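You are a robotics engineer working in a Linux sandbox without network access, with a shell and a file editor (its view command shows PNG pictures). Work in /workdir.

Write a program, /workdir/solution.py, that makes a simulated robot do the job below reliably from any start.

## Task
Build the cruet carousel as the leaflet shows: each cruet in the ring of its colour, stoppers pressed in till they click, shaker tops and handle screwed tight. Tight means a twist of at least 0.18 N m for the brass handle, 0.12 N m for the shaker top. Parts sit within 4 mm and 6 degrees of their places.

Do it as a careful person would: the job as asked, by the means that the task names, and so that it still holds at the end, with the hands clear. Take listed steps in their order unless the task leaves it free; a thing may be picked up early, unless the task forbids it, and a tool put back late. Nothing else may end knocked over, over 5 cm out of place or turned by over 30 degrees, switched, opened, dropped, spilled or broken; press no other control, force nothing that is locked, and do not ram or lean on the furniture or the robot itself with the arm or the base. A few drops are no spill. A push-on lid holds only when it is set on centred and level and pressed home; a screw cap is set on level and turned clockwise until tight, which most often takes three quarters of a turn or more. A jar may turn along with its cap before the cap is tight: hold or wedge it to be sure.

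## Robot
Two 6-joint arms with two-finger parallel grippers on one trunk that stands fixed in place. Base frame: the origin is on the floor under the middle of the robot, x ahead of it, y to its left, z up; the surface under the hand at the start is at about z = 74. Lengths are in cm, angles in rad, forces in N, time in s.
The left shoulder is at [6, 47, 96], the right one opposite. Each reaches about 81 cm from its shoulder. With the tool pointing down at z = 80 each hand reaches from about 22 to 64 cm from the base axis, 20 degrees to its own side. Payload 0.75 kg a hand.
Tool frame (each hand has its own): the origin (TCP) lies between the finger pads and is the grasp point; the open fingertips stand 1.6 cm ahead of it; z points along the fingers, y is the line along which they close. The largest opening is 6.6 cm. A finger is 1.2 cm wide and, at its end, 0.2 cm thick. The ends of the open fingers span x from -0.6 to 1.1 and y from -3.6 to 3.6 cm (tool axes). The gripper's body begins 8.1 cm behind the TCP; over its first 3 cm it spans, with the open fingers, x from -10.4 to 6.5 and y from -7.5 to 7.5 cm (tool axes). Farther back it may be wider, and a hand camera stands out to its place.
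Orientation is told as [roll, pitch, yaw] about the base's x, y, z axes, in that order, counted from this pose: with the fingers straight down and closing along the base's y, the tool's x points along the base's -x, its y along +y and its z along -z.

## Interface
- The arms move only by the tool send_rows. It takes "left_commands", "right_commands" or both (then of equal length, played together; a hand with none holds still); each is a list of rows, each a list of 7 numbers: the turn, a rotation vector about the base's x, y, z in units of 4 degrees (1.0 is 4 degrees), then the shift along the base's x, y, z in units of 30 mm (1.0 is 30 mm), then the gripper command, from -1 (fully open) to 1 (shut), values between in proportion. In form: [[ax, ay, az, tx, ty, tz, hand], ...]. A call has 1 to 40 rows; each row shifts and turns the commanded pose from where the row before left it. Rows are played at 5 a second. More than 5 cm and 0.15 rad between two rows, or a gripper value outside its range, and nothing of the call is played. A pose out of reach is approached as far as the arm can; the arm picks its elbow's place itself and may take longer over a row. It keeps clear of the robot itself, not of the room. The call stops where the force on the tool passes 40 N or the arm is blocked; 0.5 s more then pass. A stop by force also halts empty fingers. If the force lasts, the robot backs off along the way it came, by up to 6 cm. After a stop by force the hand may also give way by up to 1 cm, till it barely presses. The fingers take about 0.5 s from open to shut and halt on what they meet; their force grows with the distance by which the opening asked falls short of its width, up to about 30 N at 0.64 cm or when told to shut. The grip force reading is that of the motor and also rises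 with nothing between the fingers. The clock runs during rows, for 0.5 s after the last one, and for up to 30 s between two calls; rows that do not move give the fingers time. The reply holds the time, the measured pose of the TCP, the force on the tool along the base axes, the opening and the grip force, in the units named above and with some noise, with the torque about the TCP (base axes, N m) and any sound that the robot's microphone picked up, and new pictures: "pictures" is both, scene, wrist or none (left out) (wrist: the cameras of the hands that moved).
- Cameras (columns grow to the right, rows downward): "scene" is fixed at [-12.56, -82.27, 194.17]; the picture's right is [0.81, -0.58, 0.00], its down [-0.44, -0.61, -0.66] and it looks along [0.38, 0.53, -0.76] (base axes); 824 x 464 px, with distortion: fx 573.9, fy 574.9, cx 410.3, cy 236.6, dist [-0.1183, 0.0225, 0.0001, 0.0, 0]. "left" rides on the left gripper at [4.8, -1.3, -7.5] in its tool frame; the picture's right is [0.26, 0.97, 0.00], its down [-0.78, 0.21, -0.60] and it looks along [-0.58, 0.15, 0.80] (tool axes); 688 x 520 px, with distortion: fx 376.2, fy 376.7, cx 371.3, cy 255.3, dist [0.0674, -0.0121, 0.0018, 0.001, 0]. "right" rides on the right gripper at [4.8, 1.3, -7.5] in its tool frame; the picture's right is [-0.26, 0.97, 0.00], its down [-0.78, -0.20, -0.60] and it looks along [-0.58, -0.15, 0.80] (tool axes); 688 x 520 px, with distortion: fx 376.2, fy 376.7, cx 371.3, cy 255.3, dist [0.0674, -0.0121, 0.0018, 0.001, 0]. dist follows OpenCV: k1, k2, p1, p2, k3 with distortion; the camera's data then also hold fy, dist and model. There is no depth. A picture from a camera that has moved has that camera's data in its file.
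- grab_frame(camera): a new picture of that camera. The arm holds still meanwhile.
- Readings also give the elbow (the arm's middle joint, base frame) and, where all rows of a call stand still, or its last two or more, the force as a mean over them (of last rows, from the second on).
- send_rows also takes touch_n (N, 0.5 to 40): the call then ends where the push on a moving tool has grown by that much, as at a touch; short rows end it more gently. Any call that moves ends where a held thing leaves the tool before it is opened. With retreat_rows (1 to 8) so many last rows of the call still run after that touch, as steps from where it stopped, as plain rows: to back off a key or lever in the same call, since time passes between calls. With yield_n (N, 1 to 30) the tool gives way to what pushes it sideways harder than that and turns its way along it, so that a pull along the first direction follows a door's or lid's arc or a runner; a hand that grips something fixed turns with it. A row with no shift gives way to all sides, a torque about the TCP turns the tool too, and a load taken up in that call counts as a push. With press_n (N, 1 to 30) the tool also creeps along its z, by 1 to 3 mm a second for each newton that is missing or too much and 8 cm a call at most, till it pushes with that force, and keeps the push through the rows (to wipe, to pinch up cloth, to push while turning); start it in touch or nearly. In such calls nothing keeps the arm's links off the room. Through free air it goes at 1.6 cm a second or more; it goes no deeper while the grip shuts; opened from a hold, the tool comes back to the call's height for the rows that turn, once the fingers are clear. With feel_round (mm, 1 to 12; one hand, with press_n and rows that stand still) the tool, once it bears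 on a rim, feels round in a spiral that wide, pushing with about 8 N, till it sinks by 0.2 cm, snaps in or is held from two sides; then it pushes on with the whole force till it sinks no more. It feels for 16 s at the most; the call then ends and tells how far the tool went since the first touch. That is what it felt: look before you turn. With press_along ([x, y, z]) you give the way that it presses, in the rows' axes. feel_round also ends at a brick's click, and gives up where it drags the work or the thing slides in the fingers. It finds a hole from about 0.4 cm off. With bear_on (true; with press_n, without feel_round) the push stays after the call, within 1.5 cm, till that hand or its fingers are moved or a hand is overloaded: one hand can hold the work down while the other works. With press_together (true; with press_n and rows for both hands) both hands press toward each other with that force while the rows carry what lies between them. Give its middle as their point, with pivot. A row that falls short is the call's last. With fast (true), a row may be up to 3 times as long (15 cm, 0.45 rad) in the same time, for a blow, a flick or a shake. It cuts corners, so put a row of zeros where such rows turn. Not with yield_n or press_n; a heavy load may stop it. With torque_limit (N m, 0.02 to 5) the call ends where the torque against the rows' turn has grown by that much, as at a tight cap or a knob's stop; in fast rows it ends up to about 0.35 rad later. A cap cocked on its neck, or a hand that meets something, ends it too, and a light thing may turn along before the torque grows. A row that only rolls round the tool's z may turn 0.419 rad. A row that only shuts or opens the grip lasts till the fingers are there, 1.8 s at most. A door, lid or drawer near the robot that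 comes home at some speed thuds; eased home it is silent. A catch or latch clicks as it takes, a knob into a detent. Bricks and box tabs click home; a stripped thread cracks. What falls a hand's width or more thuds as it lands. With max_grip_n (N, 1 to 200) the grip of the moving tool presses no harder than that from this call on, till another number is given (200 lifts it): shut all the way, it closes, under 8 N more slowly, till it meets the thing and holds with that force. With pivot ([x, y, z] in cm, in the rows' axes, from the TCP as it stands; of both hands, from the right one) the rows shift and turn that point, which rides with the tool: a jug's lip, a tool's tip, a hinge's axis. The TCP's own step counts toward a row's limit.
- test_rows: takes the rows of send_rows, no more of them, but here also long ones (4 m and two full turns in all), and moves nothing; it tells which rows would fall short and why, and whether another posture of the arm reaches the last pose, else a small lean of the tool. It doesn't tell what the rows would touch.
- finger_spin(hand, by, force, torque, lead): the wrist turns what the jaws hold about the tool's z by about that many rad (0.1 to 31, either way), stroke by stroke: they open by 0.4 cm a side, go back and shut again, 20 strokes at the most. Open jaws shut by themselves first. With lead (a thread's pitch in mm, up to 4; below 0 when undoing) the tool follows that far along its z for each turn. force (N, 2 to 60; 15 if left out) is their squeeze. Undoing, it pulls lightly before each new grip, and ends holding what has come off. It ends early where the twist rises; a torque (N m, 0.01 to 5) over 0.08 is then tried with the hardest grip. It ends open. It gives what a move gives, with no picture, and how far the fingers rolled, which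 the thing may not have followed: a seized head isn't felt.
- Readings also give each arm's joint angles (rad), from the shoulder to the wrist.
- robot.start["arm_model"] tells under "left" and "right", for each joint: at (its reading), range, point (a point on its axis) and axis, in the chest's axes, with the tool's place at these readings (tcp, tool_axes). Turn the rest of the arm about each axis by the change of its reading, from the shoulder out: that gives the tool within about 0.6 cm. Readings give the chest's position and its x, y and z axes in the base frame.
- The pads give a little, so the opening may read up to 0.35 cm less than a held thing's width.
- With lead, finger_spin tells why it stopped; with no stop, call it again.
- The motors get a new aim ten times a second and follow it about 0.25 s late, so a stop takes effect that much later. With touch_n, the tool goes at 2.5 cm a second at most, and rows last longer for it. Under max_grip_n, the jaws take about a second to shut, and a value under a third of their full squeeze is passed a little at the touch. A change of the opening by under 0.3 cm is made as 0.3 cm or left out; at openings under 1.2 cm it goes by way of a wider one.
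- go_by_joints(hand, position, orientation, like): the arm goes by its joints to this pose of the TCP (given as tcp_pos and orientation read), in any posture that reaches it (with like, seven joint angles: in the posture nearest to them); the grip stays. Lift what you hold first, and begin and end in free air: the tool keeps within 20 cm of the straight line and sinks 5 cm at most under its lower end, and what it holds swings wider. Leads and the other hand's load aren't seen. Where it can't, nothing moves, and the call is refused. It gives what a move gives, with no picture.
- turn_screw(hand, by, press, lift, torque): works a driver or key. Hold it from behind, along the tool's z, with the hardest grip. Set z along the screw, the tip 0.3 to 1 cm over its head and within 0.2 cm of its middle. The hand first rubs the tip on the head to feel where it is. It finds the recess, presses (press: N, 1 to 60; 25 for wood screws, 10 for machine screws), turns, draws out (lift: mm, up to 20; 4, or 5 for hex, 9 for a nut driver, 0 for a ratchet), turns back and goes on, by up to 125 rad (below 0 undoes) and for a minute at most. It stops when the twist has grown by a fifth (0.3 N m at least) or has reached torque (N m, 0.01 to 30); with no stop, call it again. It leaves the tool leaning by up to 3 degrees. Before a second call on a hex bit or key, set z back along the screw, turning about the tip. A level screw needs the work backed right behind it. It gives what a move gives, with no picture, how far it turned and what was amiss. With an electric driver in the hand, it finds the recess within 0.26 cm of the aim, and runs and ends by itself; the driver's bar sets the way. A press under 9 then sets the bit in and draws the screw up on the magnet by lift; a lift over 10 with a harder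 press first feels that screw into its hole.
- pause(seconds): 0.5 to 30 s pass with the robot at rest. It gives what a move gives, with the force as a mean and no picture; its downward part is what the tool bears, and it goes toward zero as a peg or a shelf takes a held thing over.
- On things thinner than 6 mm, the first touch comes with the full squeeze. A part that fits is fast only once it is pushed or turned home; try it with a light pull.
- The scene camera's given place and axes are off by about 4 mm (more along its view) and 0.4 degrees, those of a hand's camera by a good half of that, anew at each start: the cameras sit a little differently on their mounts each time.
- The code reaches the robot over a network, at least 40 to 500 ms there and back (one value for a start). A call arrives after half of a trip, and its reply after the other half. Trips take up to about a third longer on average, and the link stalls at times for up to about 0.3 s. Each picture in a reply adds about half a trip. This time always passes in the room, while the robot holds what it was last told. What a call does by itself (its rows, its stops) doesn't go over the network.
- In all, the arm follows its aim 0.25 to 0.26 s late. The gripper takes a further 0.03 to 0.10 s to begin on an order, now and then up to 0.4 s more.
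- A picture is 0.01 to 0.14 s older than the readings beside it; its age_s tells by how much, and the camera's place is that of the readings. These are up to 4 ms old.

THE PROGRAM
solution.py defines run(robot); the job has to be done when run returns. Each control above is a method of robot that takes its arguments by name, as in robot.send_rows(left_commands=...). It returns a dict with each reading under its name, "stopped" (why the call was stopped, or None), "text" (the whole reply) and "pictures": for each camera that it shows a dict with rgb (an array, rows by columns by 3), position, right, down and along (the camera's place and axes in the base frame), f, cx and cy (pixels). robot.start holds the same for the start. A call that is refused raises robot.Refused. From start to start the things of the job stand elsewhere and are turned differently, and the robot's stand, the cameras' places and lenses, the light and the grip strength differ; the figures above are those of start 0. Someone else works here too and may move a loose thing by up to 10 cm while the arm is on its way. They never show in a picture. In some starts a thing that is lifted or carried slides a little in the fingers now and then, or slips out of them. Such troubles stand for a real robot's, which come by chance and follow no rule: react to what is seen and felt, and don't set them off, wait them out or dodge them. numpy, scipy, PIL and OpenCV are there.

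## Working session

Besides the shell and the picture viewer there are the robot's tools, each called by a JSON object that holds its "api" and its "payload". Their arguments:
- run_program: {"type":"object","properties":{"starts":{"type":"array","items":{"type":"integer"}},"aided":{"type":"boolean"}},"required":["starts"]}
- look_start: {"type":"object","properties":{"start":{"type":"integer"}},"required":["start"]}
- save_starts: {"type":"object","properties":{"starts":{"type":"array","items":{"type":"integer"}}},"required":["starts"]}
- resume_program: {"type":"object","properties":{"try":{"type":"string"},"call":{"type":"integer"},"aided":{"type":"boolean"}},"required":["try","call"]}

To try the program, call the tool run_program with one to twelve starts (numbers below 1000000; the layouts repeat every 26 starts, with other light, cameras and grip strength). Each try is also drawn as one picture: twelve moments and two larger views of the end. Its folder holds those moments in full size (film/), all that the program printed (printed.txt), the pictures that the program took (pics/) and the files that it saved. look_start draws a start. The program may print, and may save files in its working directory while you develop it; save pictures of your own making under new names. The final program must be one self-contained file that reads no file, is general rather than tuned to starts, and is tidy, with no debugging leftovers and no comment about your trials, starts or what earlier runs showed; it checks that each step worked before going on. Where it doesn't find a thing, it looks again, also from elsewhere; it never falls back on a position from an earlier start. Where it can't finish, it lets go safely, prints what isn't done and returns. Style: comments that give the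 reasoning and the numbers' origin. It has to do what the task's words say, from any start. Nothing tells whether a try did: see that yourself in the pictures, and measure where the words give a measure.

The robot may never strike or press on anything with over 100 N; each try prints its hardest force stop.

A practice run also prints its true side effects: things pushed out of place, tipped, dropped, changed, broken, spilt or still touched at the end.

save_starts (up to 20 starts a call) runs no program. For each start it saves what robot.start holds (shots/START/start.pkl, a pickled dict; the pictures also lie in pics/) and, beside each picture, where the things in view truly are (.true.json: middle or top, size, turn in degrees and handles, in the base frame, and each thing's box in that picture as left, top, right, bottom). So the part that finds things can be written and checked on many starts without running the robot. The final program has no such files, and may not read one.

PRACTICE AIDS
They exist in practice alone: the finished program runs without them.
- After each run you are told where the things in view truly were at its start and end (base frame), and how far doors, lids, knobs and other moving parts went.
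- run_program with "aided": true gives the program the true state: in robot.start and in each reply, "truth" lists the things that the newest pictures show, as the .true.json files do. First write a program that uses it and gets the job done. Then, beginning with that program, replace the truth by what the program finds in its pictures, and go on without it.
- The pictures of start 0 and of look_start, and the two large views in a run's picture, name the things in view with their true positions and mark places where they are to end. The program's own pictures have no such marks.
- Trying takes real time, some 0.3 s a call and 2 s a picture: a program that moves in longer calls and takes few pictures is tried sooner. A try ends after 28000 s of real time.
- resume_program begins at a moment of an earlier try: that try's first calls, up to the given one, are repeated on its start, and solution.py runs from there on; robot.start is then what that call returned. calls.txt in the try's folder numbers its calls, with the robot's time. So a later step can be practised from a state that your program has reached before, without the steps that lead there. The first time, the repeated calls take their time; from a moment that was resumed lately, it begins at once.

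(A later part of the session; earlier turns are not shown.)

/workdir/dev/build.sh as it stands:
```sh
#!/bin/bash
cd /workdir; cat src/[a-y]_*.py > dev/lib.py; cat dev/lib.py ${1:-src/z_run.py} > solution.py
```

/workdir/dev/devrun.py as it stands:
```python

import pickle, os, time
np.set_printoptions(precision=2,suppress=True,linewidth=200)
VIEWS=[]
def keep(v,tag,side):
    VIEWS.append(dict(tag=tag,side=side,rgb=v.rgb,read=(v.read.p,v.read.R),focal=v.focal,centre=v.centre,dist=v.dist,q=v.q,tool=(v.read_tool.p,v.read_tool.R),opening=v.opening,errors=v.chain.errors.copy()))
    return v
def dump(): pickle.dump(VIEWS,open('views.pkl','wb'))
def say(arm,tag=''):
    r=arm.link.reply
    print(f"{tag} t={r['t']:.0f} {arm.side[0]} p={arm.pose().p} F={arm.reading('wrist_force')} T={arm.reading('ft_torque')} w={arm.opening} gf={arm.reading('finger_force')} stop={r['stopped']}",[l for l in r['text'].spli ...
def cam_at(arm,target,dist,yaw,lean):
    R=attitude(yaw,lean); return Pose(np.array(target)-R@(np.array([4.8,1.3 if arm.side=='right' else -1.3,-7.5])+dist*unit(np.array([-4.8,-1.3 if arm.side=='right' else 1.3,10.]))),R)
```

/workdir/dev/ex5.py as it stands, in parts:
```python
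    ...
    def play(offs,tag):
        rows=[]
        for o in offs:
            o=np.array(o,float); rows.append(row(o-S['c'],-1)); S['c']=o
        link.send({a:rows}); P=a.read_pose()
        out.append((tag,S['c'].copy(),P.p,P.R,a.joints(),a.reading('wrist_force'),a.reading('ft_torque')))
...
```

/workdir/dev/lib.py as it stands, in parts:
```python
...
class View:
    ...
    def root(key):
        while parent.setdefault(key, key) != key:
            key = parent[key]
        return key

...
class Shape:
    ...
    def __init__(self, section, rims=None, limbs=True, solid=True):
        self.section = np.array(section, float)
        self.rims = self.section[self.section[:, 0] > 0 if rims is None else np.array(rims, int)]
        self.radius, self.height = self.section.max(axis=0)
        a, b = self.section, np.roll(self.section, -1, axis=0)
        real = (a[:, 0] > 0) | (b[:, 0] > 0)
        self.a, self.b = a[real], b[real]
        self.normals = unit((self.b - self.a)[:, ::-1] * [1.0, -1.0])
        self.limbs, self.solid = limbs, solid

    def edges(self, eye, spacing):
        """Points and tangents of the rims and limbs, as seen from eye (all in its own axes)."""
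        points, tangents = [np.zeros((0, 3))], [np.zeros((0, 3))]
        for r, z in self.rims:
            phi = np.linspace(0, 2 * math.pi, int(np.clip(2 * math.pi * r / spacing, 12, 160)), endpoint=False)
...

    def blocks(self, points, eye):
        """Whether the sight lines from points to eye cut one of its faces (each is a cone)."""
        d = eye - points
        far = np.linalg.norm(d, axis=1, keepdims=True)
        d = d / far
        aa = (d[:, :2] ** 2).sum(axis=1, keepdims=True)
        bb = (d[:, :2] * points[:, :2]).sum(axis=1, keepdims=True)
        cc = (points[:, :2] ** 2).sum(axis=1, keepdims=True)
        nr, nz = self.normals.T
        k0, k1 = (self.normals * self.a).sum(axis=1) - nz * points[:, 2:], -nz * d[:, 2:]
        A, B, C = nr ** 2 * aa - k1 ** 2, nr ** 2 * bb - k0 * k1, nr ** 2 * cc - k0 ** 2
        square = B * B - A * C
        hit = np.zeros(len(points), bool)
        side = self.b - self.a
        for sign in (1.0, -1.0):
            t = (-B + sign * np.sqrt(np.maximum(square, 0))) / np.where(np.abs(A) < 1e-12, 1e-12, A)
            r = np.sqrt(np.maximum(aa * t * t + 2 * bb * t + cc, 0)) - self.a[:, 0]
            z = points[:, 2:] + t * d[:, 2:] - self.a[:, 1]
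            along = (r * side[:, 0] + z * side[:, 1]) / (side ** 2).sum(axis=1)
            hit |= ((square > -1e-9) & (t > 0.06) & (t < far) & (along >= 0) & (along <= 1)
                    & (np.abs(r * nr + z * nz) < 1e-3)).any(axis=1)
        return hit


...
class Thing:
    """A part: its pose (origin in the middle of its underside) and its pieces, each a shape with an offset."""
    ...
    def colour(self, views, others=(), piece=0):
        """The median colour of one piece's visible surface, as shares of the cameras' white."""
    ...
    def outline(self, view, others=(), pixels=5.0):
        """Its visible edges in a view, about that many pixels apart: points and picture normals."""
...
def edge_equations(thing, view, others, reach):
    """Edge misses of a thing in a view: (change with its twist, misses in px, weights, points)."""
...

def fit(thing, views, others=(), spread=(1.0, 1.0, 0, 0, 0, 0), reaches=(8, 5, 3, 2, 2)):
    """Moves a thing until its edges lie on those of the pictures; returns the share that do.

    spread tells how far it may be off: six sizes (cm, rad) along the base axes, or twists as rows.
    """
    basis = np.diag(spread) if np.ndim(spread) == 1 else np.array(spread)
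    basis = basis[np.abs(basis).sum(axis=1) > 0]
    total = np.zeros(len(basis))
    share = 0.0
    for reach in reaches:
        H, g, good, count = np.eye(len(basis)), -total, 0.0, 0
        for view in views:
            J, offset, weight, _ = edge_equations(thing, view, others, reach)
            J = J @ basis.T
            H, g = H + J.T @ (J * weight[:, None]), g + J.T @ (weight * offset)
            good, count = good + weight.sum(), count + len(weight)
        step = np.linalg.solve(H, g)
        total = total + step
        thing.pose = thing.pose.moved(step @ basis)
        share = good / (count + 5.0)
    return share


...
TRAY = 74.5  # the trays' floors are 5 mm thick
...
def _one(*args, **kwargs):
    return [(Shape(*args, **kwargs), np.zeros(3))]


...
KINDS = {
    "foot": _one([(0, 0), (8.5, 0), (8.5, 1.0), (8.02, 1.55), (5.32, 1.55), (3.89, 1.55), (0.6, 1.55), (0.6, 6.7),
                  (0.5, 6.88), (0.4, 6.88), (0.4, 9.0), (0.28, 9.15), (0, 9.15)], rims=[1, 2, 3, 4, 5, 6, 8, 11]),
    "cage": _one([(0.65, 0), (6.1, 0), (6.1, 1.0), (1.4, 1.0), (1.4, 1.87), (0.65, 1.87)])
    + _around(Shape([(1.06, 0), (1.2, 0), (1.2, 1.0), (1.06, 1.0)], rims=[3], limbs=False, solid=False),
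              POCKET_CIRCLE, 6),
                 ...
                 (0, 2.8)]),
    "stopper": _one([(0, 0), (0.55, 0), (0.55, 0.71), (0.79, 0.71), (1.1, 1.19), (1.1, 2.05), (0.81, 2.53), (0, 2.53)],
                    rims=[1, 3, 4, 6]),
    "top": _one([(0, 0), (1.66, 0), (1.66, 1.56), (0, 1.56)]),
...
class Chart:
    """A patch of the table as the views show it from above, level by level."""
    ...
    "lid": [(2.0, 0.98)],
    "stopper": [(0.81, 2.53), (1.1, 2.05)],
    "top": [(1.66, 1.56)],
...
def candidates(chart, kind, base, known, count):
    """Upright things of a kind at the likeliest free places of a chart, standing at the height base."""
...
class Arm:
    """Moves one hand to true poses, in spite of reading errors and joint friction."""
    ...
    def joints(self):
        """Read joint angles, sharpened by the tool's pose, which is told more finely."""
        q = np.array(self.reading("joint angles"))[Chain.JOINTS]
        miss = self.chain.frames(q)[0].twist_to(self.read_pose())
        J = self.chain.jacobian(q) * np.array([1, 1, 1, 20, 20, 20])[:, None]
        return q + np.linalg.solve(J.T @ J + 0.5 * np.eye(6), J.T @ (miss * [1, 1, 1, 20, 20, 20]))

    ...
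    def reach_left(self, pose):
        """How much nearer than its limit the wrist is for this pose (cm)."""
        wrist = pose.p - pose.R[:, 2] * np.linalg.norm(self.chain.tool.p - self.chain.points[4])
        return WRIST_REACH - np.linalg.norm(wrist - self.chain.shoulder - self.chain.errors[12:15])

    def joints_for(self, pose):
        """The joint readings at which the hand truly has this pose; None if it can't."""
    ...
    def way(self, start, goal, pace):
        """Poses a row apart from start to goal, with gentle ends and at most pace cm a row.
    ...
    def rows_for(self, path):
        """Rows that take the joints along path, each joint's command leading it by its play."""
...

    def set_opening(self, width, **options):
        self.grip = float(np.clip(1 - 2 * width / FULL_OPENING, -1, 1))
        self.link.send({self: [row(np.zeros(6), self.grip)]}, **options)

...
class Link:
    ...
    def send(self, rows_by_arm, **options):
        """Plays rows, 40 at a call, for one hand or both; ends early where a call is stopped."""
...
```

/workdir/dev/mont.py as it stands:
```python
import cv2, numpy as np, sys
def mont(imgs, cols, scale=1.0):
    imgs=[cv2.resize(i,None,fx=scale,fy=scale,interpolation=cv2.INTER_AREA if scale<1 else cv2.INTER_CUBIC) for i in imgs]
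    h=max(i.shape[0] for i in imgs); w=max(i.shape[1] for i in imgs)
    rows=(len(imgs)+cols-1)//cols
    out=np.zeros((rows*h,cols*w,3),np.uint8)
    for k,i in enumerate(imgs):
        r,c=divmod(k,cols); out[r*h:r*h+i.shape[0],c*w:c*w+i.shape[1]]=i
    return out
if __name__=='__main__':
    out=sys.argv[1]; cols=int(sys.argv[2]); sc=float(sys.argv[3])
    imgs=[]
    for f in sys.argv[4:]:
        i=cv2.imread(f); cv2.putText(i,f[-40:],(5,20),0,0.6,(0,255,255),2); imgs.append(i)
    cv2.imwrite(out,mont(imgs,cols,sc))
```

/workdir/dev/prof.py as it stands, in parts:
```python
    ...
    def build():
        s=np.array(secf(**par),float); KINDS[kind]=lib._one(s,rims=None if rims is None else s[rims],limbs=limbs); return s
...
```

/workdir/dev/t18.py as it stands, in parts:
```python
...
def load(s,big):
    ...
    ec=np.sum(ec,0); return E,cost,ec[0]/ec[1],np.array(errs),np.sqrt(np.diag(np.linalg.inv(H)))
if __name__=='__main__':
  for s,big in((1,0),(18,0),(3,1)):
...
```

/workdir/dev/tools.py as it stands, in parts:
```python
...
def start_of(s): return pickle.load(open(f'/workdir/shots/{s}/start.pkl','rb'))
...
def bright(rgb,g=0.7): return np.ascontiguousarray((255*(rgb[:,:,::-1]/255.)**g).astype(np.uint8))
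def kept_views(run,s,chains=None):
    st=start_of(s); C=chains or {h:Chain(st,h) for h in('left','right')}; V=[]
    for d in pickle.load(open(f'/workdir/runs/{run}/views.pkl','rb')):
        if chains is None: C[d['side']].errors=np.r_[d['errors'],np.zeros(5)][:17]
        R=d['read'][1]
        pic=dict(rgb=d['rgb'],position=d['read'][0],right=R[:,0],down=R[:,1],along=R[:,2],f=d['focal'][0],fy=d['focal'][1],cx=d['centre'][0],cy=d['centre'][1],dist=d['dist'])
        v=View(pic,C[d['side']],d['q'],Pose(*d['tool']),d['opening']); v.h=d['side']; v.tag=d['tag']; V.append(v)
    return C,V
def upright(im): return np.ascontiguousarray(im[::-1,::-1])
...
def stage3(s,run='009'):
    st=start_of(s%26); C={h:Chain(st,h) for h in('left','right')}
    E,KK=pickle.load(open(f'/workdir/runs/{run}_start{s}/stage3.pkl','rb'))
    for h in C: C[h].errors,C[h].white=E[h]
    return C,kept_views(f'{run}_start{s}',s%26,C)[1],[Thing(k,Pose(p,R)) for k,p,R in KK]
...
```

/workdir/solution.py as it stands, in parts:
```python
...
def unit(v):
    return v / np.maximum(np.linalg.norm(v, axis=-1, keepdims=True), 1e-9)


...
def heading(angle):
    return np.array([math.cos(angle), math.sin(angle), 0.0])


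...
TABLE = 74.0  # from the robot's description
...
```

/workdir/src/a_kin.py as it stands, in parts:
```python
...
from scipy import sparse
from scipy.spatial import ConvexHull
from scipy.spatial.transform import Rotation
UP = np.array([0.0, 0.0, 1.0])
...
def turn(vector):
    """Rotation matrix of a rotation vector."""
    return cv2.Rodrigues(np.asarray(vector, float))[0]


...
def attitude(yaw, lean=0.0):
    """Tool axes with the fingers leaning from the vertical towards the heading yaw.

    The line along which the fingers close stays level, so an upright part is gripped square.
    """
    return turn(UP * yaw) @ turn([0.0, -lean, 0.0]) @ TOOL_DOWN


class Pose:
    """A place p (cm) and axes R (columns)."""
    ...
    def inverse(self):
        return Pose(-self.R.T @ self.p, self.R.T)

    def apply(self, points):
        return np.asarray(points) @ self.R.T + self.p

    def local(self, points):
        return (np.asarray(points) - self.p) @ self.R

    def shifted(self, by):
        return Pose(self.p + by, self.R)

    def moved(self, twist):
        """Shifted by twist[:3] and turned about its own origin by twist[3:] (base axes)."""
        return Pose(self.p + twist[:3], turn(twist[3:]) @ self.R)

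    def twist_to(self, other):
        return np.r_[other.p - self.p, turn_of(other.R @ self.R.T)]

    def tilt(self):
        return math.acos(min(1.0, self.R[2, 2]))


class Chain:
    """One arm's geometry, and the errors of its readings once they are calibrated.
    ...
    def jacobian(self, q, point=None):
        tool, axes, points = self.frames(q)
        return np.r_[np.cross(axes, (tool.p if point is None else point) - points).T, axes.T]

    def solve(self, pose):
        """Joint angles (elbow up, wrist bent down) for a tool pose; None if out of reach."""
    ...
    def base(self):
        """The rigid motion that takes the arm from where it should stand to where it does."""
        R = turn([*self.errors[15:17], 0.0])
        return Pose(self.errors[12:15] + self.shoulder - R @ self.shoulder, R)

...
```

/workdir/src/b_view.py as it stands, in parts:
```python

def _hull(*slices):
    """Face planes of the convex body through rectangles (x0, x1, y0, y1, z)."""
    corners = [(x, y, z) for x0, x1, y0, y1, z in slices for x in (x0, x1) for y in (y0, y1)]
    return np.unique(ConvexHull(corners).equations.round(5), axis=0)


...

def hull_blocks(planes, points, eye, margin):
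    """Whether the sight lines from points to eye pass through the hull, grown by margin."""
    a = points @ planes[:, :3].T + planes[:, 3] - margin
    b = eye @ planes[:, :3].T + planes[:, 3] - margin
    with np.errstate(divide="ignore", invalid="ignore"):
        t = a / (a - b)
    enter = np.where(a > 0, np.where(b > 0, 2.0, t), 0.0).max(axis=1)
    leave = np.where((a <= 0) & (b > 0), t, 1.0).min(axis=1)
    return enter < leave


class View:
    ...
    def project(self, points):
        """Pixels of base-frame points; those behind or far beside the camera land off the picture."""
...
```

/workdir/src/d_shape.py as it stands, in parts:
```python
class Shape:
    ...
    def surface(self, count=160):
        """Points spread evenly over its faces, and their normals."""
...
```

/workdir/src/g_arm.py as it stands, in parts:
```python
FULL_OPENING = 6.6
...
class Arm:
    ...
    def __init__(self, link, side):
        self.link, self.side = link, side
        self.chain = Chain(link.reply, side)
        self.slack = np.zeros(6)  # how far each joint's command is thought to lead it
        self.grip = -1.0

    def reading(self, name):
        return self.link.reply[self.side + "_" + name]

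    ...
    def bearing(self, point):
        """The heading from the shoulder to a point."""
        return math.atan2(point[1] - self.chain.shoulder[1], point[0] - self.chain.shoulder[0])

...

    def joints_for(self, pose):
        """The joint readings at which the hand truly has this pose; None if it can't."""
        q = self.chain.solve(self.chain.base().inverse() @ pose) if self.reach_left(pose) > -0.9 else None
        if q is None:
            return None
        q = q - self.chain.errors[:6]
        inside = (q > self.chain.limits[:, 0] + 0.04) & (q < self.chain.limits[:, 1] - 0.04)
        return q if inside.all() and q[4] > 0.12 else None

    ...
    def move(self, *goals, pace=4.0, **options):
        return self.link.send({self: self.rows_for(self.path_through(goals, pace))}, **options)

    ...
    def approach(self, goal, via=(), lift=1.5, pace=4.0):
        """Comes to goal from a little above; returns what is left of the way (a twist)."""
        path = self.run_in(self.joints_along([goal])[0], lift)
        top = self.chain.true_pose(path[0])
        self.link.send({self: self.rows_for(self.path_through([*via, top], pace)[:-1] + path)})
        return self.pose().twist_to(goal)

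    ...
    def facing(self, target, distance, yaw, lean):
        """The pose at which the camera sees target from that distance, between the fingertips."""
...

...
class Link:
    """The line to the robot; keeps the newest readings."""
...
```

View /workdir/v/a.png

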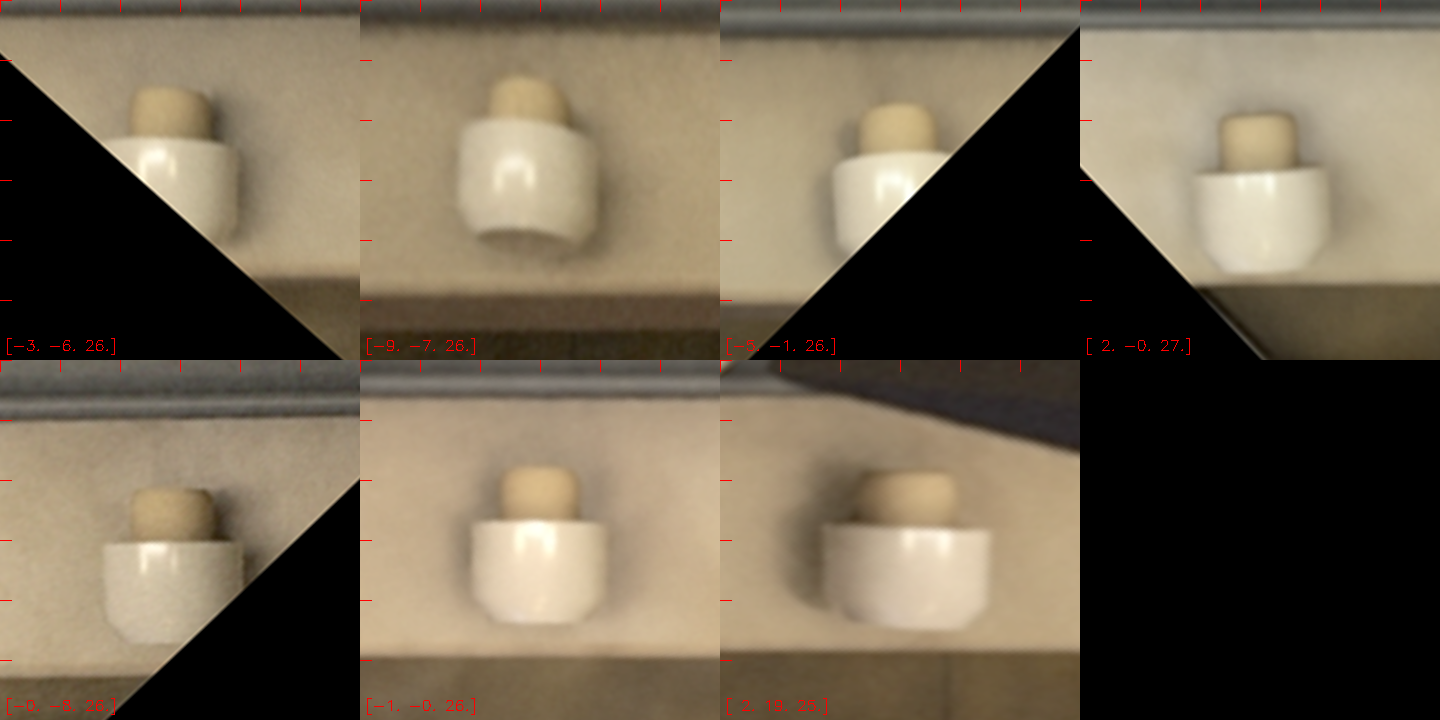

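```bash
cd /workdir; python - <<'E'
import re
def sub(f,a,b,n=1):
    s=open(f).read(); assert a in s,(f,a); open(f,'w').write(s.replace(a,b,n))
sub('src/e_parts.py','''_one([(0, 0), (0.55, 0), (0.55, 0.71), (0.79, 0.71), (1.1, 1.19), (1.1, 2.05), (0.81, 2.53), (0, 2.53)],
                    rims=[1, 3, 4, 6]),''','''_one([(0, 0), (0.5, 0), (0.63, 0.15), (0.63, 0.9), (1.1, 0.9), (1.1, 2.2), (0.8, 2.58), (0, 2.58)],
                    rims=[1, 4, 6]),''')
sub('src/f_find.py','"stopper": [(0.81, 2.53), (1.1, 2.05)]','"stopper": [(0.8, 2.58), (1.1, 2.0)]')
s=open('src/b_view.py').read()
a=s.index('def _hull'); b=s.index('def hull_blocks')
s=s[:a]+'''class Block:
    """A convex piece of the hand, lofted through rectangles (x0, x1, y0, y1, z)."""

    def __init__(self, spacing, *slices):
        corners = [(x, y, z) for x0, x1, y0, y1, z in slices for x in (x0, x1) for y in (y0, y1)]
        self.planes = np.unique(ConvexHull(corners).equations.round(5), axis=0)
        points = []
        for a, b in zip(np.array(slices), np.array(slices[1:])):
            for x0, x1, y0, y1, z in np.linspace(a, b, int(abs(b[4] - a[4]) / spacing) + 2):
                xs, ys = (np.linspace(u, v, int((v - u) / spacing) + 2) for u, v in ((x0, x1), (y0, y1)))
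                points += [(x, y, z) for x in xs for y in ys if x in (x0, x1) or y in (y0, y1) or z == slices[0][4]]
        self.points = np.array(points)


# The hand in tool axes (cm). A finger's y counts outward from its pad: a blade that widens from
# the tip, then its thick root. Finger sizes are read off the hand camera's pictures; those of the
# palm, the camera's stalk and the housing opposite to it are from the robot's description.
PAD_X, TIP_Z = 0.35, 1.6
FINGER = [Block(0.6, (-0.25, 0.95, 0.0, 0.2, TIP_Z), (-1.7, 2.7, 0.2, 2.0, -4.8)),
          Block(1.2, (-1.7, 2.7, 0.3, 2.2, -4.8), (-2.3, 3.2, 0.4, 2.2, -5.5), (-2.3, 3.2, 0.4, 2.2, -6.4),
                (-1.8, 1.8, 0.4, 2.2, -8.1))]
BODY = [Block(1.6, (-2.8, 2.8, -7.5, 7.5, -8.1), (-3.5, 3.5, -7.5, 7.5, -11.5)),
        Block(2.5, (-3.5, 3.5, -3.5, 3.5, -11.5), (-3.5, 3.5, -3.5, 3.5, -23.0)),
        Block(1.2, (2.5, 6.5, -2.8, 2.8, -6.6), (2.5, 6.5, -2.8, 2.8, -10.5)),
        Block(1.8, (-10.4, -2.8, -2.8, 2.8, -10.0), (-10.4, -2.8, -2.8, 2.8, -16.0))]


def finger_hulls(opening):
    return [np.c_[block.planes[:, :3] * [1.0, sign, 1.0], block.planes[:, 3] - block.planes[:, 1] * opening / 2]
            for sign in (1.0, -1.0) for block in FINGER]


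def finger_points(opening):
    one = np.concatenate([block.points for block in FINGER]) + [0.0, opening / 2, 0.0]
    return np.r_[one, one * [1.0, -1.0, 1.0]]


BODY_POINTS = np.concatenate([block.points for block in BODY])


'''+s[b:]
open('src/b_view.py','w').write(s)

s=open('src/d_shape.py').read()
a=s.index('def fit(')
s=s[:a]+'''def fit(spreads, views, others=(), reaches=(8, 5, 3, 2, 2), trusted=None):
    """Moves things until their edges lie on those of the pictures; returns for each the share that do.

    spreads tells for each thing how far it may be off: six sizes (cm, rad) along the base axes, or
    twists as rows. Each view but the trusted one may be shifted by what the calibration leaves.
    """
    things = list(spreads)
    bases = [np.diag(s) if np.ndim(s) == 1 else np.array(s) for s in spreads.values()]
    bases = [basis[np.abs(basis).sum(axis=1) > 0] for basis in bases]
    ends = np.cumsum([0] + [len(basis) for basis in bases])
    total, others = np.zeros(ends[-1]), list(dict.fromkeys([*things, *others]))
    for reach in reaches:
        H, g, good, count = np.eye(len(total)), -total, np.zeros(len(things)), np.zeros(len(things))
        for view in views:
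            N = np.zeros((len(total) + 4,) * 2)
            for k, thing in enumerate(things):
                J, offset, weight, _ = edge_equations(thing, view, others, reach)
                A = np.zeros((len(J), len(N)))
                A[:, :3] = J[:, :3] * (0.0 if view is trusted else 0.05)
                A[:, 3 + ends[k]:3 + ends[k + 1]], A[:, -1] = J @ bases[k].T, offset
                N += A.T @ (A * weight[:, None])
                good[k], count[k] = good[k] + weight.sum(), count[k] + len(weight)
            N = N[3:, 3:] - N[3:, :3] @ np.linalg.solve(N[:3, :3] + np.eye(3), N[:3, 3:])
            H, g = H + N[:-1, :-1], g + N[:-1, -1]
        step = np.linalg.solve(H, g)
        total = total + step
        for k, thing in enumerate(things):
            thing.pose = thing.pose.moved(step[ends[k]:ends[k + 1]] @ bases[k])
    return good / (count + 5.0)
'''
s=s.replace('''        self.limbs, self.solid = limbs, solid
''','''        self.limbs, self.solid = limbs, solid
        # Its outer corners and the middles between them, each with all that lies below, fill it out.
        outer = np.r_[self.section, (self.a + self.b) / 2]
        hidden = ((outer[:, None] <= outer).all(axis=2) & (outer[:, None] < outer).any(axis=2)).any(axis=1)
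        self.steps = np.unique(outer[~hidden], axis=0)
''')
s=s.replace('''    def blocks(self, points, eye):
        points, eye = self.pose.local''','''    def upright(self):
        return self.pose.tilt() < 0.35

    def posts(self):
        """Upright cylinders (x, y, radius, top) that together hold it."""
        if self.upright():
            return np.array([[*p[:2], r, p[2]] for shape, offset in self.pieces if shape.solid
                             for r, z in shape.steps for p in [self.pose.apply(offset + UP * z)]])
        section = self.pieces[0][0].section
        return np.array([[*p[:2], self.radius, p[2] + self.radius * math.sin(self.pose.tilt())]
                         for p in self.pose.apply(np.outer(np.linspace(0.15, 0.85, 4) * section[:, 1].max(), UP))])

    def blocks(self, points, eye):
        points, eye = self.pose.local''')
open('src/d_shape.py','w').write(s)

s=open('src/g_arm.py').read()
s=s.replace('''    def set_opening(''','''    def creep(self, goal, point, rows=3, **options):
        """A short, fine move to goal in which no joint turns back, since that would first take up its play.

        What counts most is where point (in the base frame, riding with the hand) gets to.
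        """
        q, pose = self.joints(), self.pose()
        weights = np.array([1.0, 1.0, 0.6, 5.0, 5.0, 1.0])  # a millimetre counts like a degree or so
        wanted = np.r_[goal.apply(pose.local(point)) - point, pose.twist_to(goal)[3:]]
        sense = np.sign(self.slack)
        J = self.chain.jacobian(q + self.chain.errors[:6], self.chain.base().inverse().apply(point)) * sense
        step = sense * nnls(J * weights[:, None], wanted * weights)[0]
        return self.link.send({self: self.rows_for([q + step * (k + 1) / rows for k in range(rows)])}, **options)

    def set_opening(''')
open('src/g_arm.py','w').write(s)
sub('src/a_kin.py','from scipy.spatial import ConvexHull','from scipy.optimize import nnls\nfrom scipy.spatial import ConvexHull')
E
cat > src/h_plan.py <<'E'


# Per kind: the width gripped, the lowest height on the part that a fingertip may come to, and the
# height at which it is best gripped (cm above its underside).
GRIPS = {
    "foot": (1.2, 2.0, 3.4),
    "cage": (2.8, 1.15, 1.5),
    "ball": (2.0, 0.7, 1.0),
    "platter": (3.38, 1.3, 2.4),
    "collar": (2.8, 0.13, 0.5),
    "handle": (2.5, 4.2, 5.25),
    "pepper": (4.0, 2.0, 3.3),
    "salt": (4.0, 2.0, 3.3),
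    "chilli": (4.0, 2.2, 3.5),
    "vinegar": (4.0, 2.4, 3.7),
    "soy": (4.0, 2.4, 3.7),
    "lid": (1.38, 1.45, 2.05),
    "stopper": (2.2, 1.1, 1.7),
    "top": (3.32, 0.2, 0.85),
}


def grip_pose(kind, lean):
    """The tool's pose in a part's own axes when it holds the part with this lean."""
    _, lowest, best = GRIPS[kind]
    corner = 0.6 * abs(math.sin(lean))  # a leaning fingertip dips by half its width
    depth = float(np.clip((best - lowest - corner) / math.cos(lean), 0.2, TIP_Z))
    R = attitude(0.0, lean)
    return Pose(UP * (lowest + corner + depth * math.cos(lean)) - R @ [PAD_X, 0.0, TIP_Z - depth], R)


def gap(points, posts, above=1.0):
    """The least distance from points to posts (x, y, radius, top); height over a post counts above times."""
    low, high = points.min(axis=0), points.max(axis=0)
    grown = posts[:, 2:3] + 3.0
    posts = posts[((posts[:, :2] > low[:2] - grown) & (posts[:, :2] < high[:2] + grown)).all(axis=1)
                  & (posts[:, 3] > low[2] - 3.0)]
    if not len(posts):
        return 3.0
    points = points[points[:, 2] < posts[:, 3].max() + 3.0]
    beside = np.hypot(points[:, :1] - posts[:, 0], points[:, 1:2] - posts[:, 1]) - posts[:, 2]
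    over = (points[:, 2:] - posts[:, 3]) * above
    return min(3.0, float(np.where((beside > 0) & (over > 0), np.hypot(beside, over), np.maximum(beside, over)).min()))


def hand_gap(pose, opening, posts, own=None):
    """How clear the hand is of the posts; of those of the part it grips, only its body has to be.

    Fingertips may come close above a surface: heights are well known, and a touch there does no harm.
    """
    body = gap(pose.apply(BODY_POINTS), posts if own is None else np.r_[posts, own])
    return min(gap(pose.apply(finger_points(opening)), posts, above=6.0), body - 0.4)


def upright_frames(point, towards, count=24):
    """A part's possible axes when it stands at point: it is round, so they differ only in yaw."""
    return [Pose(point, turn(UP * (towards + 2 * math.pi * k / count))) for k in range(-count // 2, count // 2)]


def best_stance(arm, frames, grip, opening, posts, own, rise):
    """Among a part's frames the one in which the hand is best off: (merit, frame).

    The hand has to reach it, also rise higher up, and to keep clear on the way down.
    """
    best = (-math.inf, None)
    for frame in frames:
        pose = frame @ grip
        left = min(arm.reach_left(pose), arm.reach_left(pose.shifted(UP * rise)))
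        q = arm.joints_for(pose) if left > 0 else None
        if q is None:
            continue
        # Best are postures near the plain one, which leave the wrist room to turn either way.
        merit = 0.04 * min(left, 2.0) - 0.07 * abs(q[5]) - 0.1 * abs(q[3]) - max(0.0, 0.45 - q[4])
        if merit + 1.0 > best[0]:
            clear = min(hand_gap(pose.shifted(UP * up), opening, posts, own) for up in (0.0, 2.5))
            merit += min(clear, 0.5) + 0.5 * min(clear, 1.0) + 4.0 * min(clear - 0.25, 0.0)
            best = max(best, (merit, frame), key=lambda b: b[0])
    return best
E
cat > dev/exlib.py <<'E'

def cached(link,s):
    A={h:Arm(link,h) for h in('left','right')}
    E,K=pickle.load(open(f'/workdir/dev/cache{s}.pkl','rb'))
    for h in A: A[h].chain.errors,A[h].chain.white=E[h]
    return A,{n:Thing(k,Pose(p,R)) for n,k,p,R in K}
E
cat > dev/mkcache.py <<'E'
from tools import *
for s in map(int,sys.argv[1:]):
    C,V,K=stage3(s); K=K[:3]; N=[t.kind for t in K]
    ch=Chart(V,(15,-66),(84,64))
    for k,n in(('chilli',1),('salt',2),('soy',2),('handle',1),('lid',1),('top',2),('collar',1),('stopper',2),('ball',6)):
        L=[]
        for t in candidates(ch,k,TRAY,K,n+4):
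            sh=fit({t:(.3,.3,0,0,0,0)},V,K,(4,2,2))[0]; L.append((sh,t))
        L.sort(key=lambda x:-x[0]); L=L[:n]
        if k in('salt','soy'): L.sort(key=lambda x:x[1].colour(V,K)[0])
        for i,(sh,t) in enumerate(L):
            name={'salt':['pepper','salt'],'soy':['soy','vinegar']}[k][i] if k in('salt','soy') else k+(str(i) if n>1 else '')
            K.append(t); N.append(name); print(name,t.pose.p,'%.2f'%sh)
    pickle.dump(({h:(c.errors,c.white) for h,c in C.items()},[(n,n if t.kind in('salt','soy') else t.kind,t.pose.p,t.pose.R) for n,t in zip(N,K)]),open(f'cache{s}.pkl','wb'))
E
dev/build.sh /dev/null; cd dev; python mkcache.py 1; python -c "
from lib import *
print(len(BODY_POINTS),len(finger_points(3)))
for k in KINDS: print(k,KINDS[k][0][0].steps.tolist())"
```

```text
chilli [ 45.14 -20.33  74.5 ] 0.61
pepper [ 38.64 -18.73  74.5 ] 0.48
salt [ 45.98 -28.94  74.5 ] 0.56
soy [ 52.75 -27.    74.5 ] 0.46
vinegar [ 38.71 -43.16  74.5 ] 0.56
handle [46.51 37.54 74.5 ] 0.63
lid [ 39.78 -28.95  74.5 ] 0.59
top0 [ 37.05 -36.54  74.5 ] 0.62
top1 [ 27.58 -40.96  74.5 ] 0.53
collar [40.11 38.83 74.5 ] 0.68
stopper0 [ 53.44 -19.9   74.5 ] 0.66
stopper1 [ 31.94 -18.5   74.5 ] 0.62
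ball0 [33.69 38.52 74.5 ] 0.53
ball1 [27.08 24.19 74.5 ] 0.39
ball2 [27.04 28.84 74.5 ] 0.35
ball3 [26.93 37.98 74.5 ] 0.32
ball4 [27.16 19.81 74.5 ] 0.31
ball5 [29.69 33.99 74.5 ] 0.29
423 542
foot [[0.28, 9.15], [0.34, 9.075], [0.4, 9.0], [0.5, 6.88], [0.55, 6.79], [0.6, 6.7], [8.02, 1.55], [8.26, 1.275], [8.5, 1.0]]
cage [[1.4, 1.87], [6.1, 1.0]]
ball [[0.0, 2.0], [0.1913415, 1.9619397662556435], [0.382683, 1.9238795325112867], [0.544895, 1.815493156848917], [0.707107, 1.7071067811865475], [0.8154935000000001, 1.5448951067758185], [0.92388, 1.3826834323650896], [0.96194, 1.1913417161825448], [1.0, 0.9999999999999999]]
platter [[1.69, 3.22], [9.65, 1.0], [9.725000000000001, 0.935], [9.8, 0.87]]
collar [[1.4, 0.8]]
handle [[0.78, 6.33], [1.025, 6.07], [1.27, 5.81]]
pepper [[1.4, 6.0], [1.7, 4.445], [2.0, 4.23]]
salt [[1.4, 6.0], [1.7, 4.445], [2.0, 4.23]]
chilli [[2.0, 4.8]]
vinegar [[1.08, 7.62], [1.53, 5.574999999999999], [1.98, 4.88], [1.99, 2.575], [2.0, 0.27]]
soy [[1.08, 7.62], [1.53, 5.574999999999999], [1.98, 4.88], [1.99, 2.575], [2.0, 0.27]]
lid [[0.5, 2.8], [0.595, 2.69], [0.69, 2.58], [1.345, 1.2], [2.0, 0.98]]
stopper [[0.8, 2.58], [0.9500000000000001, 2.39], [1.1, 2.2]]
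top [[1.66, 1.56]]
```

```bash
cd /workdir; cat > src/i_work.py <<'E'


class Bench:
    """What stands where, and the hands' ways between it."""

    def __init__(self, link):
        self.link = link
        self.left, self.right = Arm(link, "left"), Arm(link, "right")
        self.things = {}
        self.fixtures = np.array([[45.0, 0.0, 200.0, TABLE]])
        self.observer = None

    def other(self, arm):
        return self.left if arm is self.right else self.right

    def posts(self, *left_out):
        held = [arm.held for arm in (self.left, self.right)]
        return np.concatenate([self.fixtures] + [t.posts() for t in self.things.values() if t not in (*held, *left_out)])

    def clearance(self, arm, pose, posts):
        """How far the hand, with what it holds, is from the posts."""
        points = [BODY_POINTS, finger_points(arm.opening if arm.held else FULL_OPENING * (1 - arm.grip) / 2)]
        if arm.held:
            points.append(arm.hold.apply(arm.held.skin()))
        return gap(pose.apply(np.concatenate(points)), posts)

    def clear_above(self, arm, pose, room=1.2):
        """The lowest pose straight above this one that leaves the hand that much room."""
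        posts = self.posts()
        for rise in np.arange(0.0, 25.0, 0.5):
            if self.clearance(arm, pose.shifted(UP * rise), posts) >= room:
                break
        return pose.shifted(UP * rise)

    def route(self, arm, goal):
        """Poses on the way to goal: straight up, and over at the lowest height that is clear."""
        ends, posts = (arm.pose(), goal), self.posts()
        for rise in np.arange(0.0, 30.0, 1.5):
            level = min(end.p[2] for end in ends) + rise
            tops = [end.shifted(UP * max(0.0, level - end.p[2])) for end in ends]
            tops = [arm.within_reach(top) if top.p[2] > end.p[2] else end for top, end in zip(tops, ends)]
            if all(self.clearance(arm, pose, posts) > 1.15 for pose in [tops[0]] + arm.way(*tops, 2.0)):
                break
        return [top for top, end in zip(tops, ends) if top is not end]

    def travel(self, arm, goal):
        return arm.move(*self.route(arm, goal), goal)

    def look(self, arm, spreads, reaches=(12, 8, 5, 3, 2, 2)):
        """Fits things to a new picture of this hand's camera and, if it is watching, the other's."""
        views = [arm.look()]
        if self.observer is self.other(arm):
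            views.append(self.observer.look())
        if arm.held:
            arm.held.pose = views[0].tool @ arm.hold
        shares = fit(spreads, views, self.things.values(), reaches, trusted=views[0])
        if arm.held:
            arm.hold = views[0].tool.inverse() @ arm.held.pose
        return shares

    def watch(self, arm, point):
        """Sets a hand's camera to watch a point from its own side, out of the other hand's way."""
        pose = arm.facing(point, 27.0, arm.bearing(point), 0.55)
        self.travel(arm, pose)
        self.observer = arm
E
python - <<'E'
def sub(f,a,b,n=1):
    s=open(f).read(); assert a in s,(f,a); open(f,'w').write(s.replace(a,b,n))
sub('src/g_arm.py','''        self.grip = -1.0
''','''        self.grip = -1.0
        self.held, self.hold = None, None  # the part in the hand, and its pose in tool axes
''')
sub('src/g_arm.py','''    def joints_for(''','''    def within_reach(self, pose):
        """The pose, drawn in towards the shoulder as far as is needed."""
        while self.reach_left(pose) < 0:
            pose = pose.shifted(-0.3 * heading(self.bearing(pose.p)))
        return pose

    def joints_for(''')
sub('src/d_shape.py','''    def upright(self):''','''    def skin(self):
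        """Points all over it, in its own axes."""
        shape = self.pieces[0][0]
        out = np.array([heading(a) for a in np.arange(20) * math.pi / 10])
        return np.concatenate([shape.surface(int(40 + 6 * self.radius ** 2))[0]] + [out * r + UP * z for r, z in shape.section])

    def upright(self):''')
E
cat > dev/exlib.py <<'E'

def cached(link,s):
    B=Bench(link)
    E,K=pickle.load(open(f'/workdir/dev/cache{s}.pkl','rb'))
    for a in(B.left,B.right): a.chain.errors,a.chain.white=E[a.side]
    B.things={n:Thing(k,Pose(p,R)) for n,k,p,R in K}
    return B
_look=Arm.look
def look(self):
    v=_look(self); keep(v,TAG[0],self.side); return v
TAG=['']; Arm.look=look
_fit=fit; FITS=[]
def fit(spreads,views,others=(),*a,**k):
    r=_fit(spreads,views,others,*a,**k); FITS.append((len(VIEWS),len(views),[(t.kind,t.pose.p,t.pose.R,t in spreads) for t in dict.fromkeys([*spreads,*others])])); return r
def dump(): pickle.dump(VIEWS,open('views.pkl','wb')); pickle.dump(FITS,open('fits.pkl','wb'))
def mm(e): return np.r_[10*e[:3],np.degrees(e[3:])].round(1)
def plan(B,arm,t,seat,rise,leans=(0,.15,.3,.45,.6),skip=()):
    w=GRIPS[t.kind][0]; best=(-1e9,)
    for lean in leans:
        g=grip_pose(t.kind,lean)
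        m1,f1=best_stance(arm,upright_frames(t.pose.p,arm.bearing(t.pose.p)),g,min(w+1.6,6.6),B.posts(t),t.posts(),3)
        m2,f2=best_stance(arm,upright_frames(seat,arm.bearing(seat)),g,w+.8,B.posts(t,*skip),None,rise)
        if f1 and f2 and m1+m2-lean>best[0]: best=(m1+m2-lean,lean,f1,f2,m1,m2)
    print('plan',t.kind,'lean',best[1],'merits %.2f %.2f'%best[4:]); return best[1:4]
def pick(B,arm,t,lean,frame,force=200,lift=True):
    w=GRIPS[t.kind][0]; g=grip_pose(t.kind,lean); arm.grip=1-2*min(w+1.6,6.6)/6.6
    hover=B.clear_above(arm,frame@g); B.travel(arm,hover)
    p0=t.pose.p; sh=B.look(arm,{t:(.5,.5,0,0,0,.05)})
    goal=Pose(t.pose.p,frame.R)@g; hover=goal.shifted(UP*(hover.p[2]-goal.p[2]))
    e=arm.approach(hover); arm.move(goal.shifted(UP*.4),pace=1.5); e2=arm.pose().twist_to(goal); arm.creep(goal,goal.p); e3=arm.pose().twist_to(goal)
    arm.set_opening(0,max_grip_n=force)
    print('pick',t.kind,'moved',10*(t.pose.p-p0),sh,'appr',mm(e),'desc',mm(e2),'creep',mm(e3),'w',arm.opening,arm.reading('finger_force'))
    arm.held=t; arm.hold=arm.pose().inverse()@t.pose
    if lift:
        F=np.array(arm.reading('wrist_force')); arm.move(B.clear_above(arm,arm.pose()),pace=1.5); h0=arm.hold
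        sh=B.look(arm,{t:(.2,.2,.2,.05,.05,.03)}); print('  held',sh,mm(h0.twist_to(arm.hold)),'w',arm.opening,'F',F,arm.reading('wrist_force'))
def tool_for(arm,seat,R):
    axis=R@arm.hold.R[:,2]; v=np.cross(axis,UP); R=turn(unit(v)*math.atan2(np.linalg.norm(v),axis[2]))@R
    return Pose(seat-R@arm.hold.p,R)
def held_pose(arm): return arm.pose()@arm.hold
def miss(arm,seat): h=held_pose(arm); return np.r_[10*(h.p-seat),np.degrees(h.R[:2,2])].round(1)
def align(B,arm,target,spread,seat,R,high,low,looks=2):
    """seat(): where the part's origin goes; high: hover height; low: height just above first contact"""
    t=arm.held
    goal=tool_for(arm,seat()+UP*high,R); B.travel(arm,goal)
    for k in range(looks):
        p0=target.pose.p; h0=arm.hold
        sh=B.look(arm,{t:(.1,.1,.1,.03,.03,.03),target:spread})
        print('  look',sh,'target',10*(target.pose.p-p0),'hold',mm(h0.twist_to(arm.hold)),'miss',miss(arm,seat()))
        if k==0:
            arm.approach(tool_for(arm,seat()+UP*(low+.8),R)); m=miss(arm,seat())
            arm.creep(tool_for(arm,seat()+UP*(low+.3),R),held_pose(arm).p); print('  appr',m,'creep',miss(arm,seat()))
    arm.creep(tool_for(arm,seat()+UP*low,R),held_pose(arm).p); print('  creep',miss(arm,seat()))
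def lower(arm,seat,R,z,pace=.6,**o):
    arm.move(tool_for(arm,seat+UP*z,R),pace=pace,**o); print('  lower',z,miss(arm,seat),'F',arm.reading('wrist_force'),arm.reading('ft_torque'),extra(arm))
def extra(arm):
    r=arm.link.reply; return [l for l in r['text'].split('\n') if not l.startswith(('left_','right_','chest','t:')) and 'joints allow' not in l] or ''
def let_go(B,arm,spread=(.3,.3,.2,.03,.03,.05)):
    t=arm.held; t.pose=held_pose(arm); arm.set_opening(arm.opening+1.0); x=extra(arm); arm.held=None
    arm.move(B.clear_above(arm,arm.pose()),pace=1.5); sh=B.look(arm,{t:spread}); print('  left',t.kind,t.pose.p,np.degrees(t.pose.R[:2,2]),sh,x,'t %.0f'%arm.link.reply['t'])
E
cat > dev/ex7.py <<'E'
def run(robot):
    try: go(robot)
    finally: dump()
def go(robot):
    link=Link(robot); B=cached(link,1); T=B.things; L,R=B.left,B.right; foot=T['foot']
    TAG[0]='drag'
    lean,f1,f2=plan(B,R,foot,foot.pose.p+[-4,-3,0],1,skip=())
    pick(B,R,foot,lean,f1,lift=False)
    p=R.pose()
    for d in([-1,0,0],[-3,-1,0],[-6,-2.5,0]):
        R.move(p.shifted(d),pace=.6); say(R,'drag')
    R.move(R.pose().shifted([0,0,.01]))
    foot.pose=held_pose(R); foot.pose.p[2]=TABLE; R.set_opening(3); R.held=None; R.move(B.clear_above(R,R.pose()),pace=1.5)
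    print(B.look(R,{foot:(1,1,0,0,0,0)}),foot.pose.p)
    TAG[0]='cage'; cage=T['cage']; seat=lambda: foot.pose.p+UP*1.55
    B.watch(L,foot.pose.p+UP*6)
    lean,f1,f2=plan(B,R,cage,seat(),10,skip=(foot,))
    B.observer=None; pick(B,R,cage,lean,f1); B.observer=L
    Rr=(f2@grip_pose('cage',lean)).R
    align(B,R,foot,(.3,.3,0,0,0,0),seat,Rr,9.2,7.8)
    for z in(6,4.5,2,.5,-.2): lower(R,seat(),Rr,z)
    let_go(B,R)
E
cat > dev/go.sh <<'E'
#!/bin/bash
cd /workdir; cat dev/devrun.py dev/exlib.py dev/$1.py > /tmp/r.py; dev/build.sh /tmp/r.py; python -m py_compile solution.py
E
chmod +x dev/go.sh; dev/go.sh ex7
```

```text
(no output)
```

{"api": "run_program", "payload": {"starts": [1]}}

```text
start 1: the program ran to its end; ended at 61 s after 39 calls; force stops 0; side effects: none; picture: runs/010_start1/film.png
truly, at the start (base frame, cm): carousel foot middle [36.4, -3.1, 78.6], turned 101.0 degrees; ball cage middle [48.6, -39.0, 75.4], turned -90.0 degrees; steel ball middle [33.0, 38.5, 75.5], turned 161.0 degrees; steel ball middle [28.9, 33.7, 75.5], turned -120.0 degrees; steel ball middle [26.3, 28.8, 75.5], turned -90.0 degrees; steel ball middle [26.3, 24.2, 75.5], turned -90.0 degrees; steel ball middle [26.3, 19.6, 75.5], turned -90.0 degrees; steel ball middle [26.3, 15.0, 75.5], turned -90.0 degrees; bamboo platter middle [43.3, 22.7, 76.1], turned -90.0 degrees; brass collar middle [39.4, 38.8, 74.9], turned -94.0 degrees; soy bottle middle [51.9, -27.0, 78.3], turned 170.0 degrees; vinegar bottle middle [37.8, -43.1, 78.3], turned 108.0 degrees; chilli pot middle [44.3, -20.3, 76.9], turned -90.0 degrees; chilli pot lid middle [38.9, -28.9, 75.9], turned -105.0 degrees; salt shaker middle [45.1, -28.9, 77.5], turned 72.0 degrees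; pepper shaker middle [37.8, -18.7, 77.5], turned 8.0 degrees
truly, at the end (base frame, cm): carousel foot middle [31.2, -5.7, 78.6], turned 101.0 degrees; ball cage middle [31.3, -5.7, 76.5], turned -44.0 degrees; steel ball middle [33.0, 38.5, 75.5], turned 161.0 degrees; steel ball middle [28.9, 33.7, 75.5], turned -120.0 degrees; steel ball middle [26.3, 28.8, 75.5], turned -90.0 degrees; steel ball middle [26.3, 24.2, 75.5], turned -90.0 degrees; steel ball middle [26.3, 19.6, 75.5], turned -90.0 degrees; steel ball middle [26.3, 15.0, 75.5], turned -90.0 degrees; bamboo platter middle [43.3, 22.7, 76.1], turned -90.0 degrees; brass collar middle [39.4, 38.8, 74.9], turned -94.0 degrees; soy bottle middle [51.9, -27.0, 78.3], turned 170.0 degrees; vinegar bottle middle [37.8, -43.1, 78.3], turned 108.0 degrees; chilli pot middle [44.3, -20.3, 76.9], turned -90.0 degrees; chilli pot lid middle [38.9, -28.9, 75.9], turned -105.0 degrees; salt shaker middle [45.1, -28.9, 77.5], turned 72.0 degrees; pepper shaker middle [37.8, -18.7, 77.5], turned 8.0 degrees
plan foot lean 0 merits 1.08 1.08
pick foot moved [-0.13 -0.04  0.  ] [0.44] appr [-2.2 -1.4 -1.9 -0.4  0.3  0.2] desc [ 0.9  1.8 -5.6  0.1 -0.1  0.2] creep [ 0.6  0.8  0.6 -0.1  0.1  0.2] w 1.17 32.9
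drag t=11 r p=[37.24 -2.86 77.45] F=[12.6, 14.8, -5.3] T=[-0.11, 0.08, -0.02] w=1.17 gf=32.8 stop=None 
drag t=14 r p=[35.26 -4.42 77.48] F=[15.2, 11.7, -7.5] T=[0.13, 0.11, 0.0] w=1.17 gf=33.4 stop=None 
drag t=16 r p=[32.19 -5.77 77.53] F=[15.7, 11.8, -8.2] T=[-0.21, 0.08, 0.02] w=1.17 gf=32.8 stop=None 
[0.51] [31.99 -5.8  74.  ]
plan cage lean 0 merits 1.08 1.08
pick cage moved [-0.16  0.23  0.  ] [0.79] appr [ 0.9  0.3  0.5 -0.1 -0.   0.5] desc [ 1.5  0.5 -3.7 -0.1 -0.4 -0.3] creep [ 1.3  0.8  0.2  0.1 -0.3 -0.5] w 2.67 33.1
  held [0.73] [-0.1 -0.2 -0.8 -0.1  0.1  0.1] w 2.67 F [-5.5 -1.1  5.4] [0.1, -0.7, -5.0]
  look [0.48 0.33] target [ 0.77 -0.99  0.  ] hold [ 0.7  0.4  0.9  0.2  0.  -0. ] miss [ 1.9 -3.5 90.9 -0.1  0.1]
  appr [ 3.   1.8 87.8 -0.3 -0.8] creep [ 1.1  0.2 79.9  0.1 -0.1]
  look [0.45 0.3 ] target [ 0.4  -0.47  0.  ] hold [-0.1 -0.2  0.8  0.   0.1  0.1] miss [ 0.9  0.6 79.1  0.2 -0.1]
  creep [-0.2  0.3 77.4  0.2  0.1]
  lower 6 [-0.8 -0.3 61.3  0.2  0. ] F [0.8, 0.7, 1.8] [-0.23, 0.08, 0.04] 
  lower 4.5 [-1.7  0.9 45.1  0.  -0.1] F [-0.7, 0.9, 1.4] [-0.1, 0.14, 0.0] 
  lower 2 [-1.2  0.9 20.9 -0.2 -0.1] F [0.5, 3.3, 1.7] [-0.16, 0.11, 0.03] 
  lower 0.5 [-1.2  0.8  6.3 -0.3 -0.1] F [0.7, 4.3, 2.2] [-0.13, 0.09, -0.02] 
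  lower -0.2 [-1.2  1.   0.3  0.1 -0.2] F [-4.6, -2.1, 6.8] [-0.33, -0.13, 0.03] 
  left cage [32.03 -5.83 75.64] [0.01 0.03] [0.57]  t 60
```

```bash
cd /workdir/dev; cat > sf.py <<'E'
"""sf.py run start i j k ... : overlays of fits"""
from tools import *
def load(run,s):
    st=start_of(s%26); C={h:Chain(st,h) for h in('left','right')}
    C,V=kept_views(run,s%26); F=pickle.load(open(f'/workdir/runs/{run}/fits.pkl','rb')); return C,V,F
def fit_ims(V,f,all=False):
    n,k,T=f; TT=[Thing(kd,Pose(p,R)) for kd,p,R,_ in T]; out=[]
    for v in V[n-k:n]:
        im=bright(v.rgb,.7)
        for t,x in zip(TT,T):
            if x[3] or all:
                for q in v.project(t.outline(v,TT,5.)[0]): cv2.circle(im,(int(round(q[0])),int(round(q[1]))),1,(255,0,255) if x[3] else (255,255,0),-1)
        im=upright(im); cv2.putText(im,f'{n} {v.h[0]} {v.tag}',(5,20),0,.6,(0,255,255),2); out.append(im)
    return out
if __name__=='__main__':
    run=sys.argv[1]; s=int(run.split('start')[1]); C,V,F=load(run,s)
    if len(sys.argv)==2:
        print(' | '.join(f"{i}:{V[f[0]-1].tag}:"+','.join(x[0] for x in f[2] if x[3]) for i,f in enumerate(F))); sys.exit()
    ims=[im for i in sys.argv[2:] for im in fit_ims(V,F[int(i)])]
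    M=mont(ims,2 if len(ims)<=4 else 3)
    if M.shape[1]>1500: M=cv2.resize(M,None,fx=1500/M.shape[1],fy=1500/M.shape[1],interpolation=cv2.INTER_AREA)
    cv2.imwrite('/workdir/v/a.png',M)
E
python sf.py 010_start1; python sf.py 010_start1 2 3 5 6
```

```text
0:drag:foot | 1:drag:foot | 2:cage:cage | 3:cage:cage | 4:cage:cage,foot | 5:cage:cage,foot | 6:cage:cage
```

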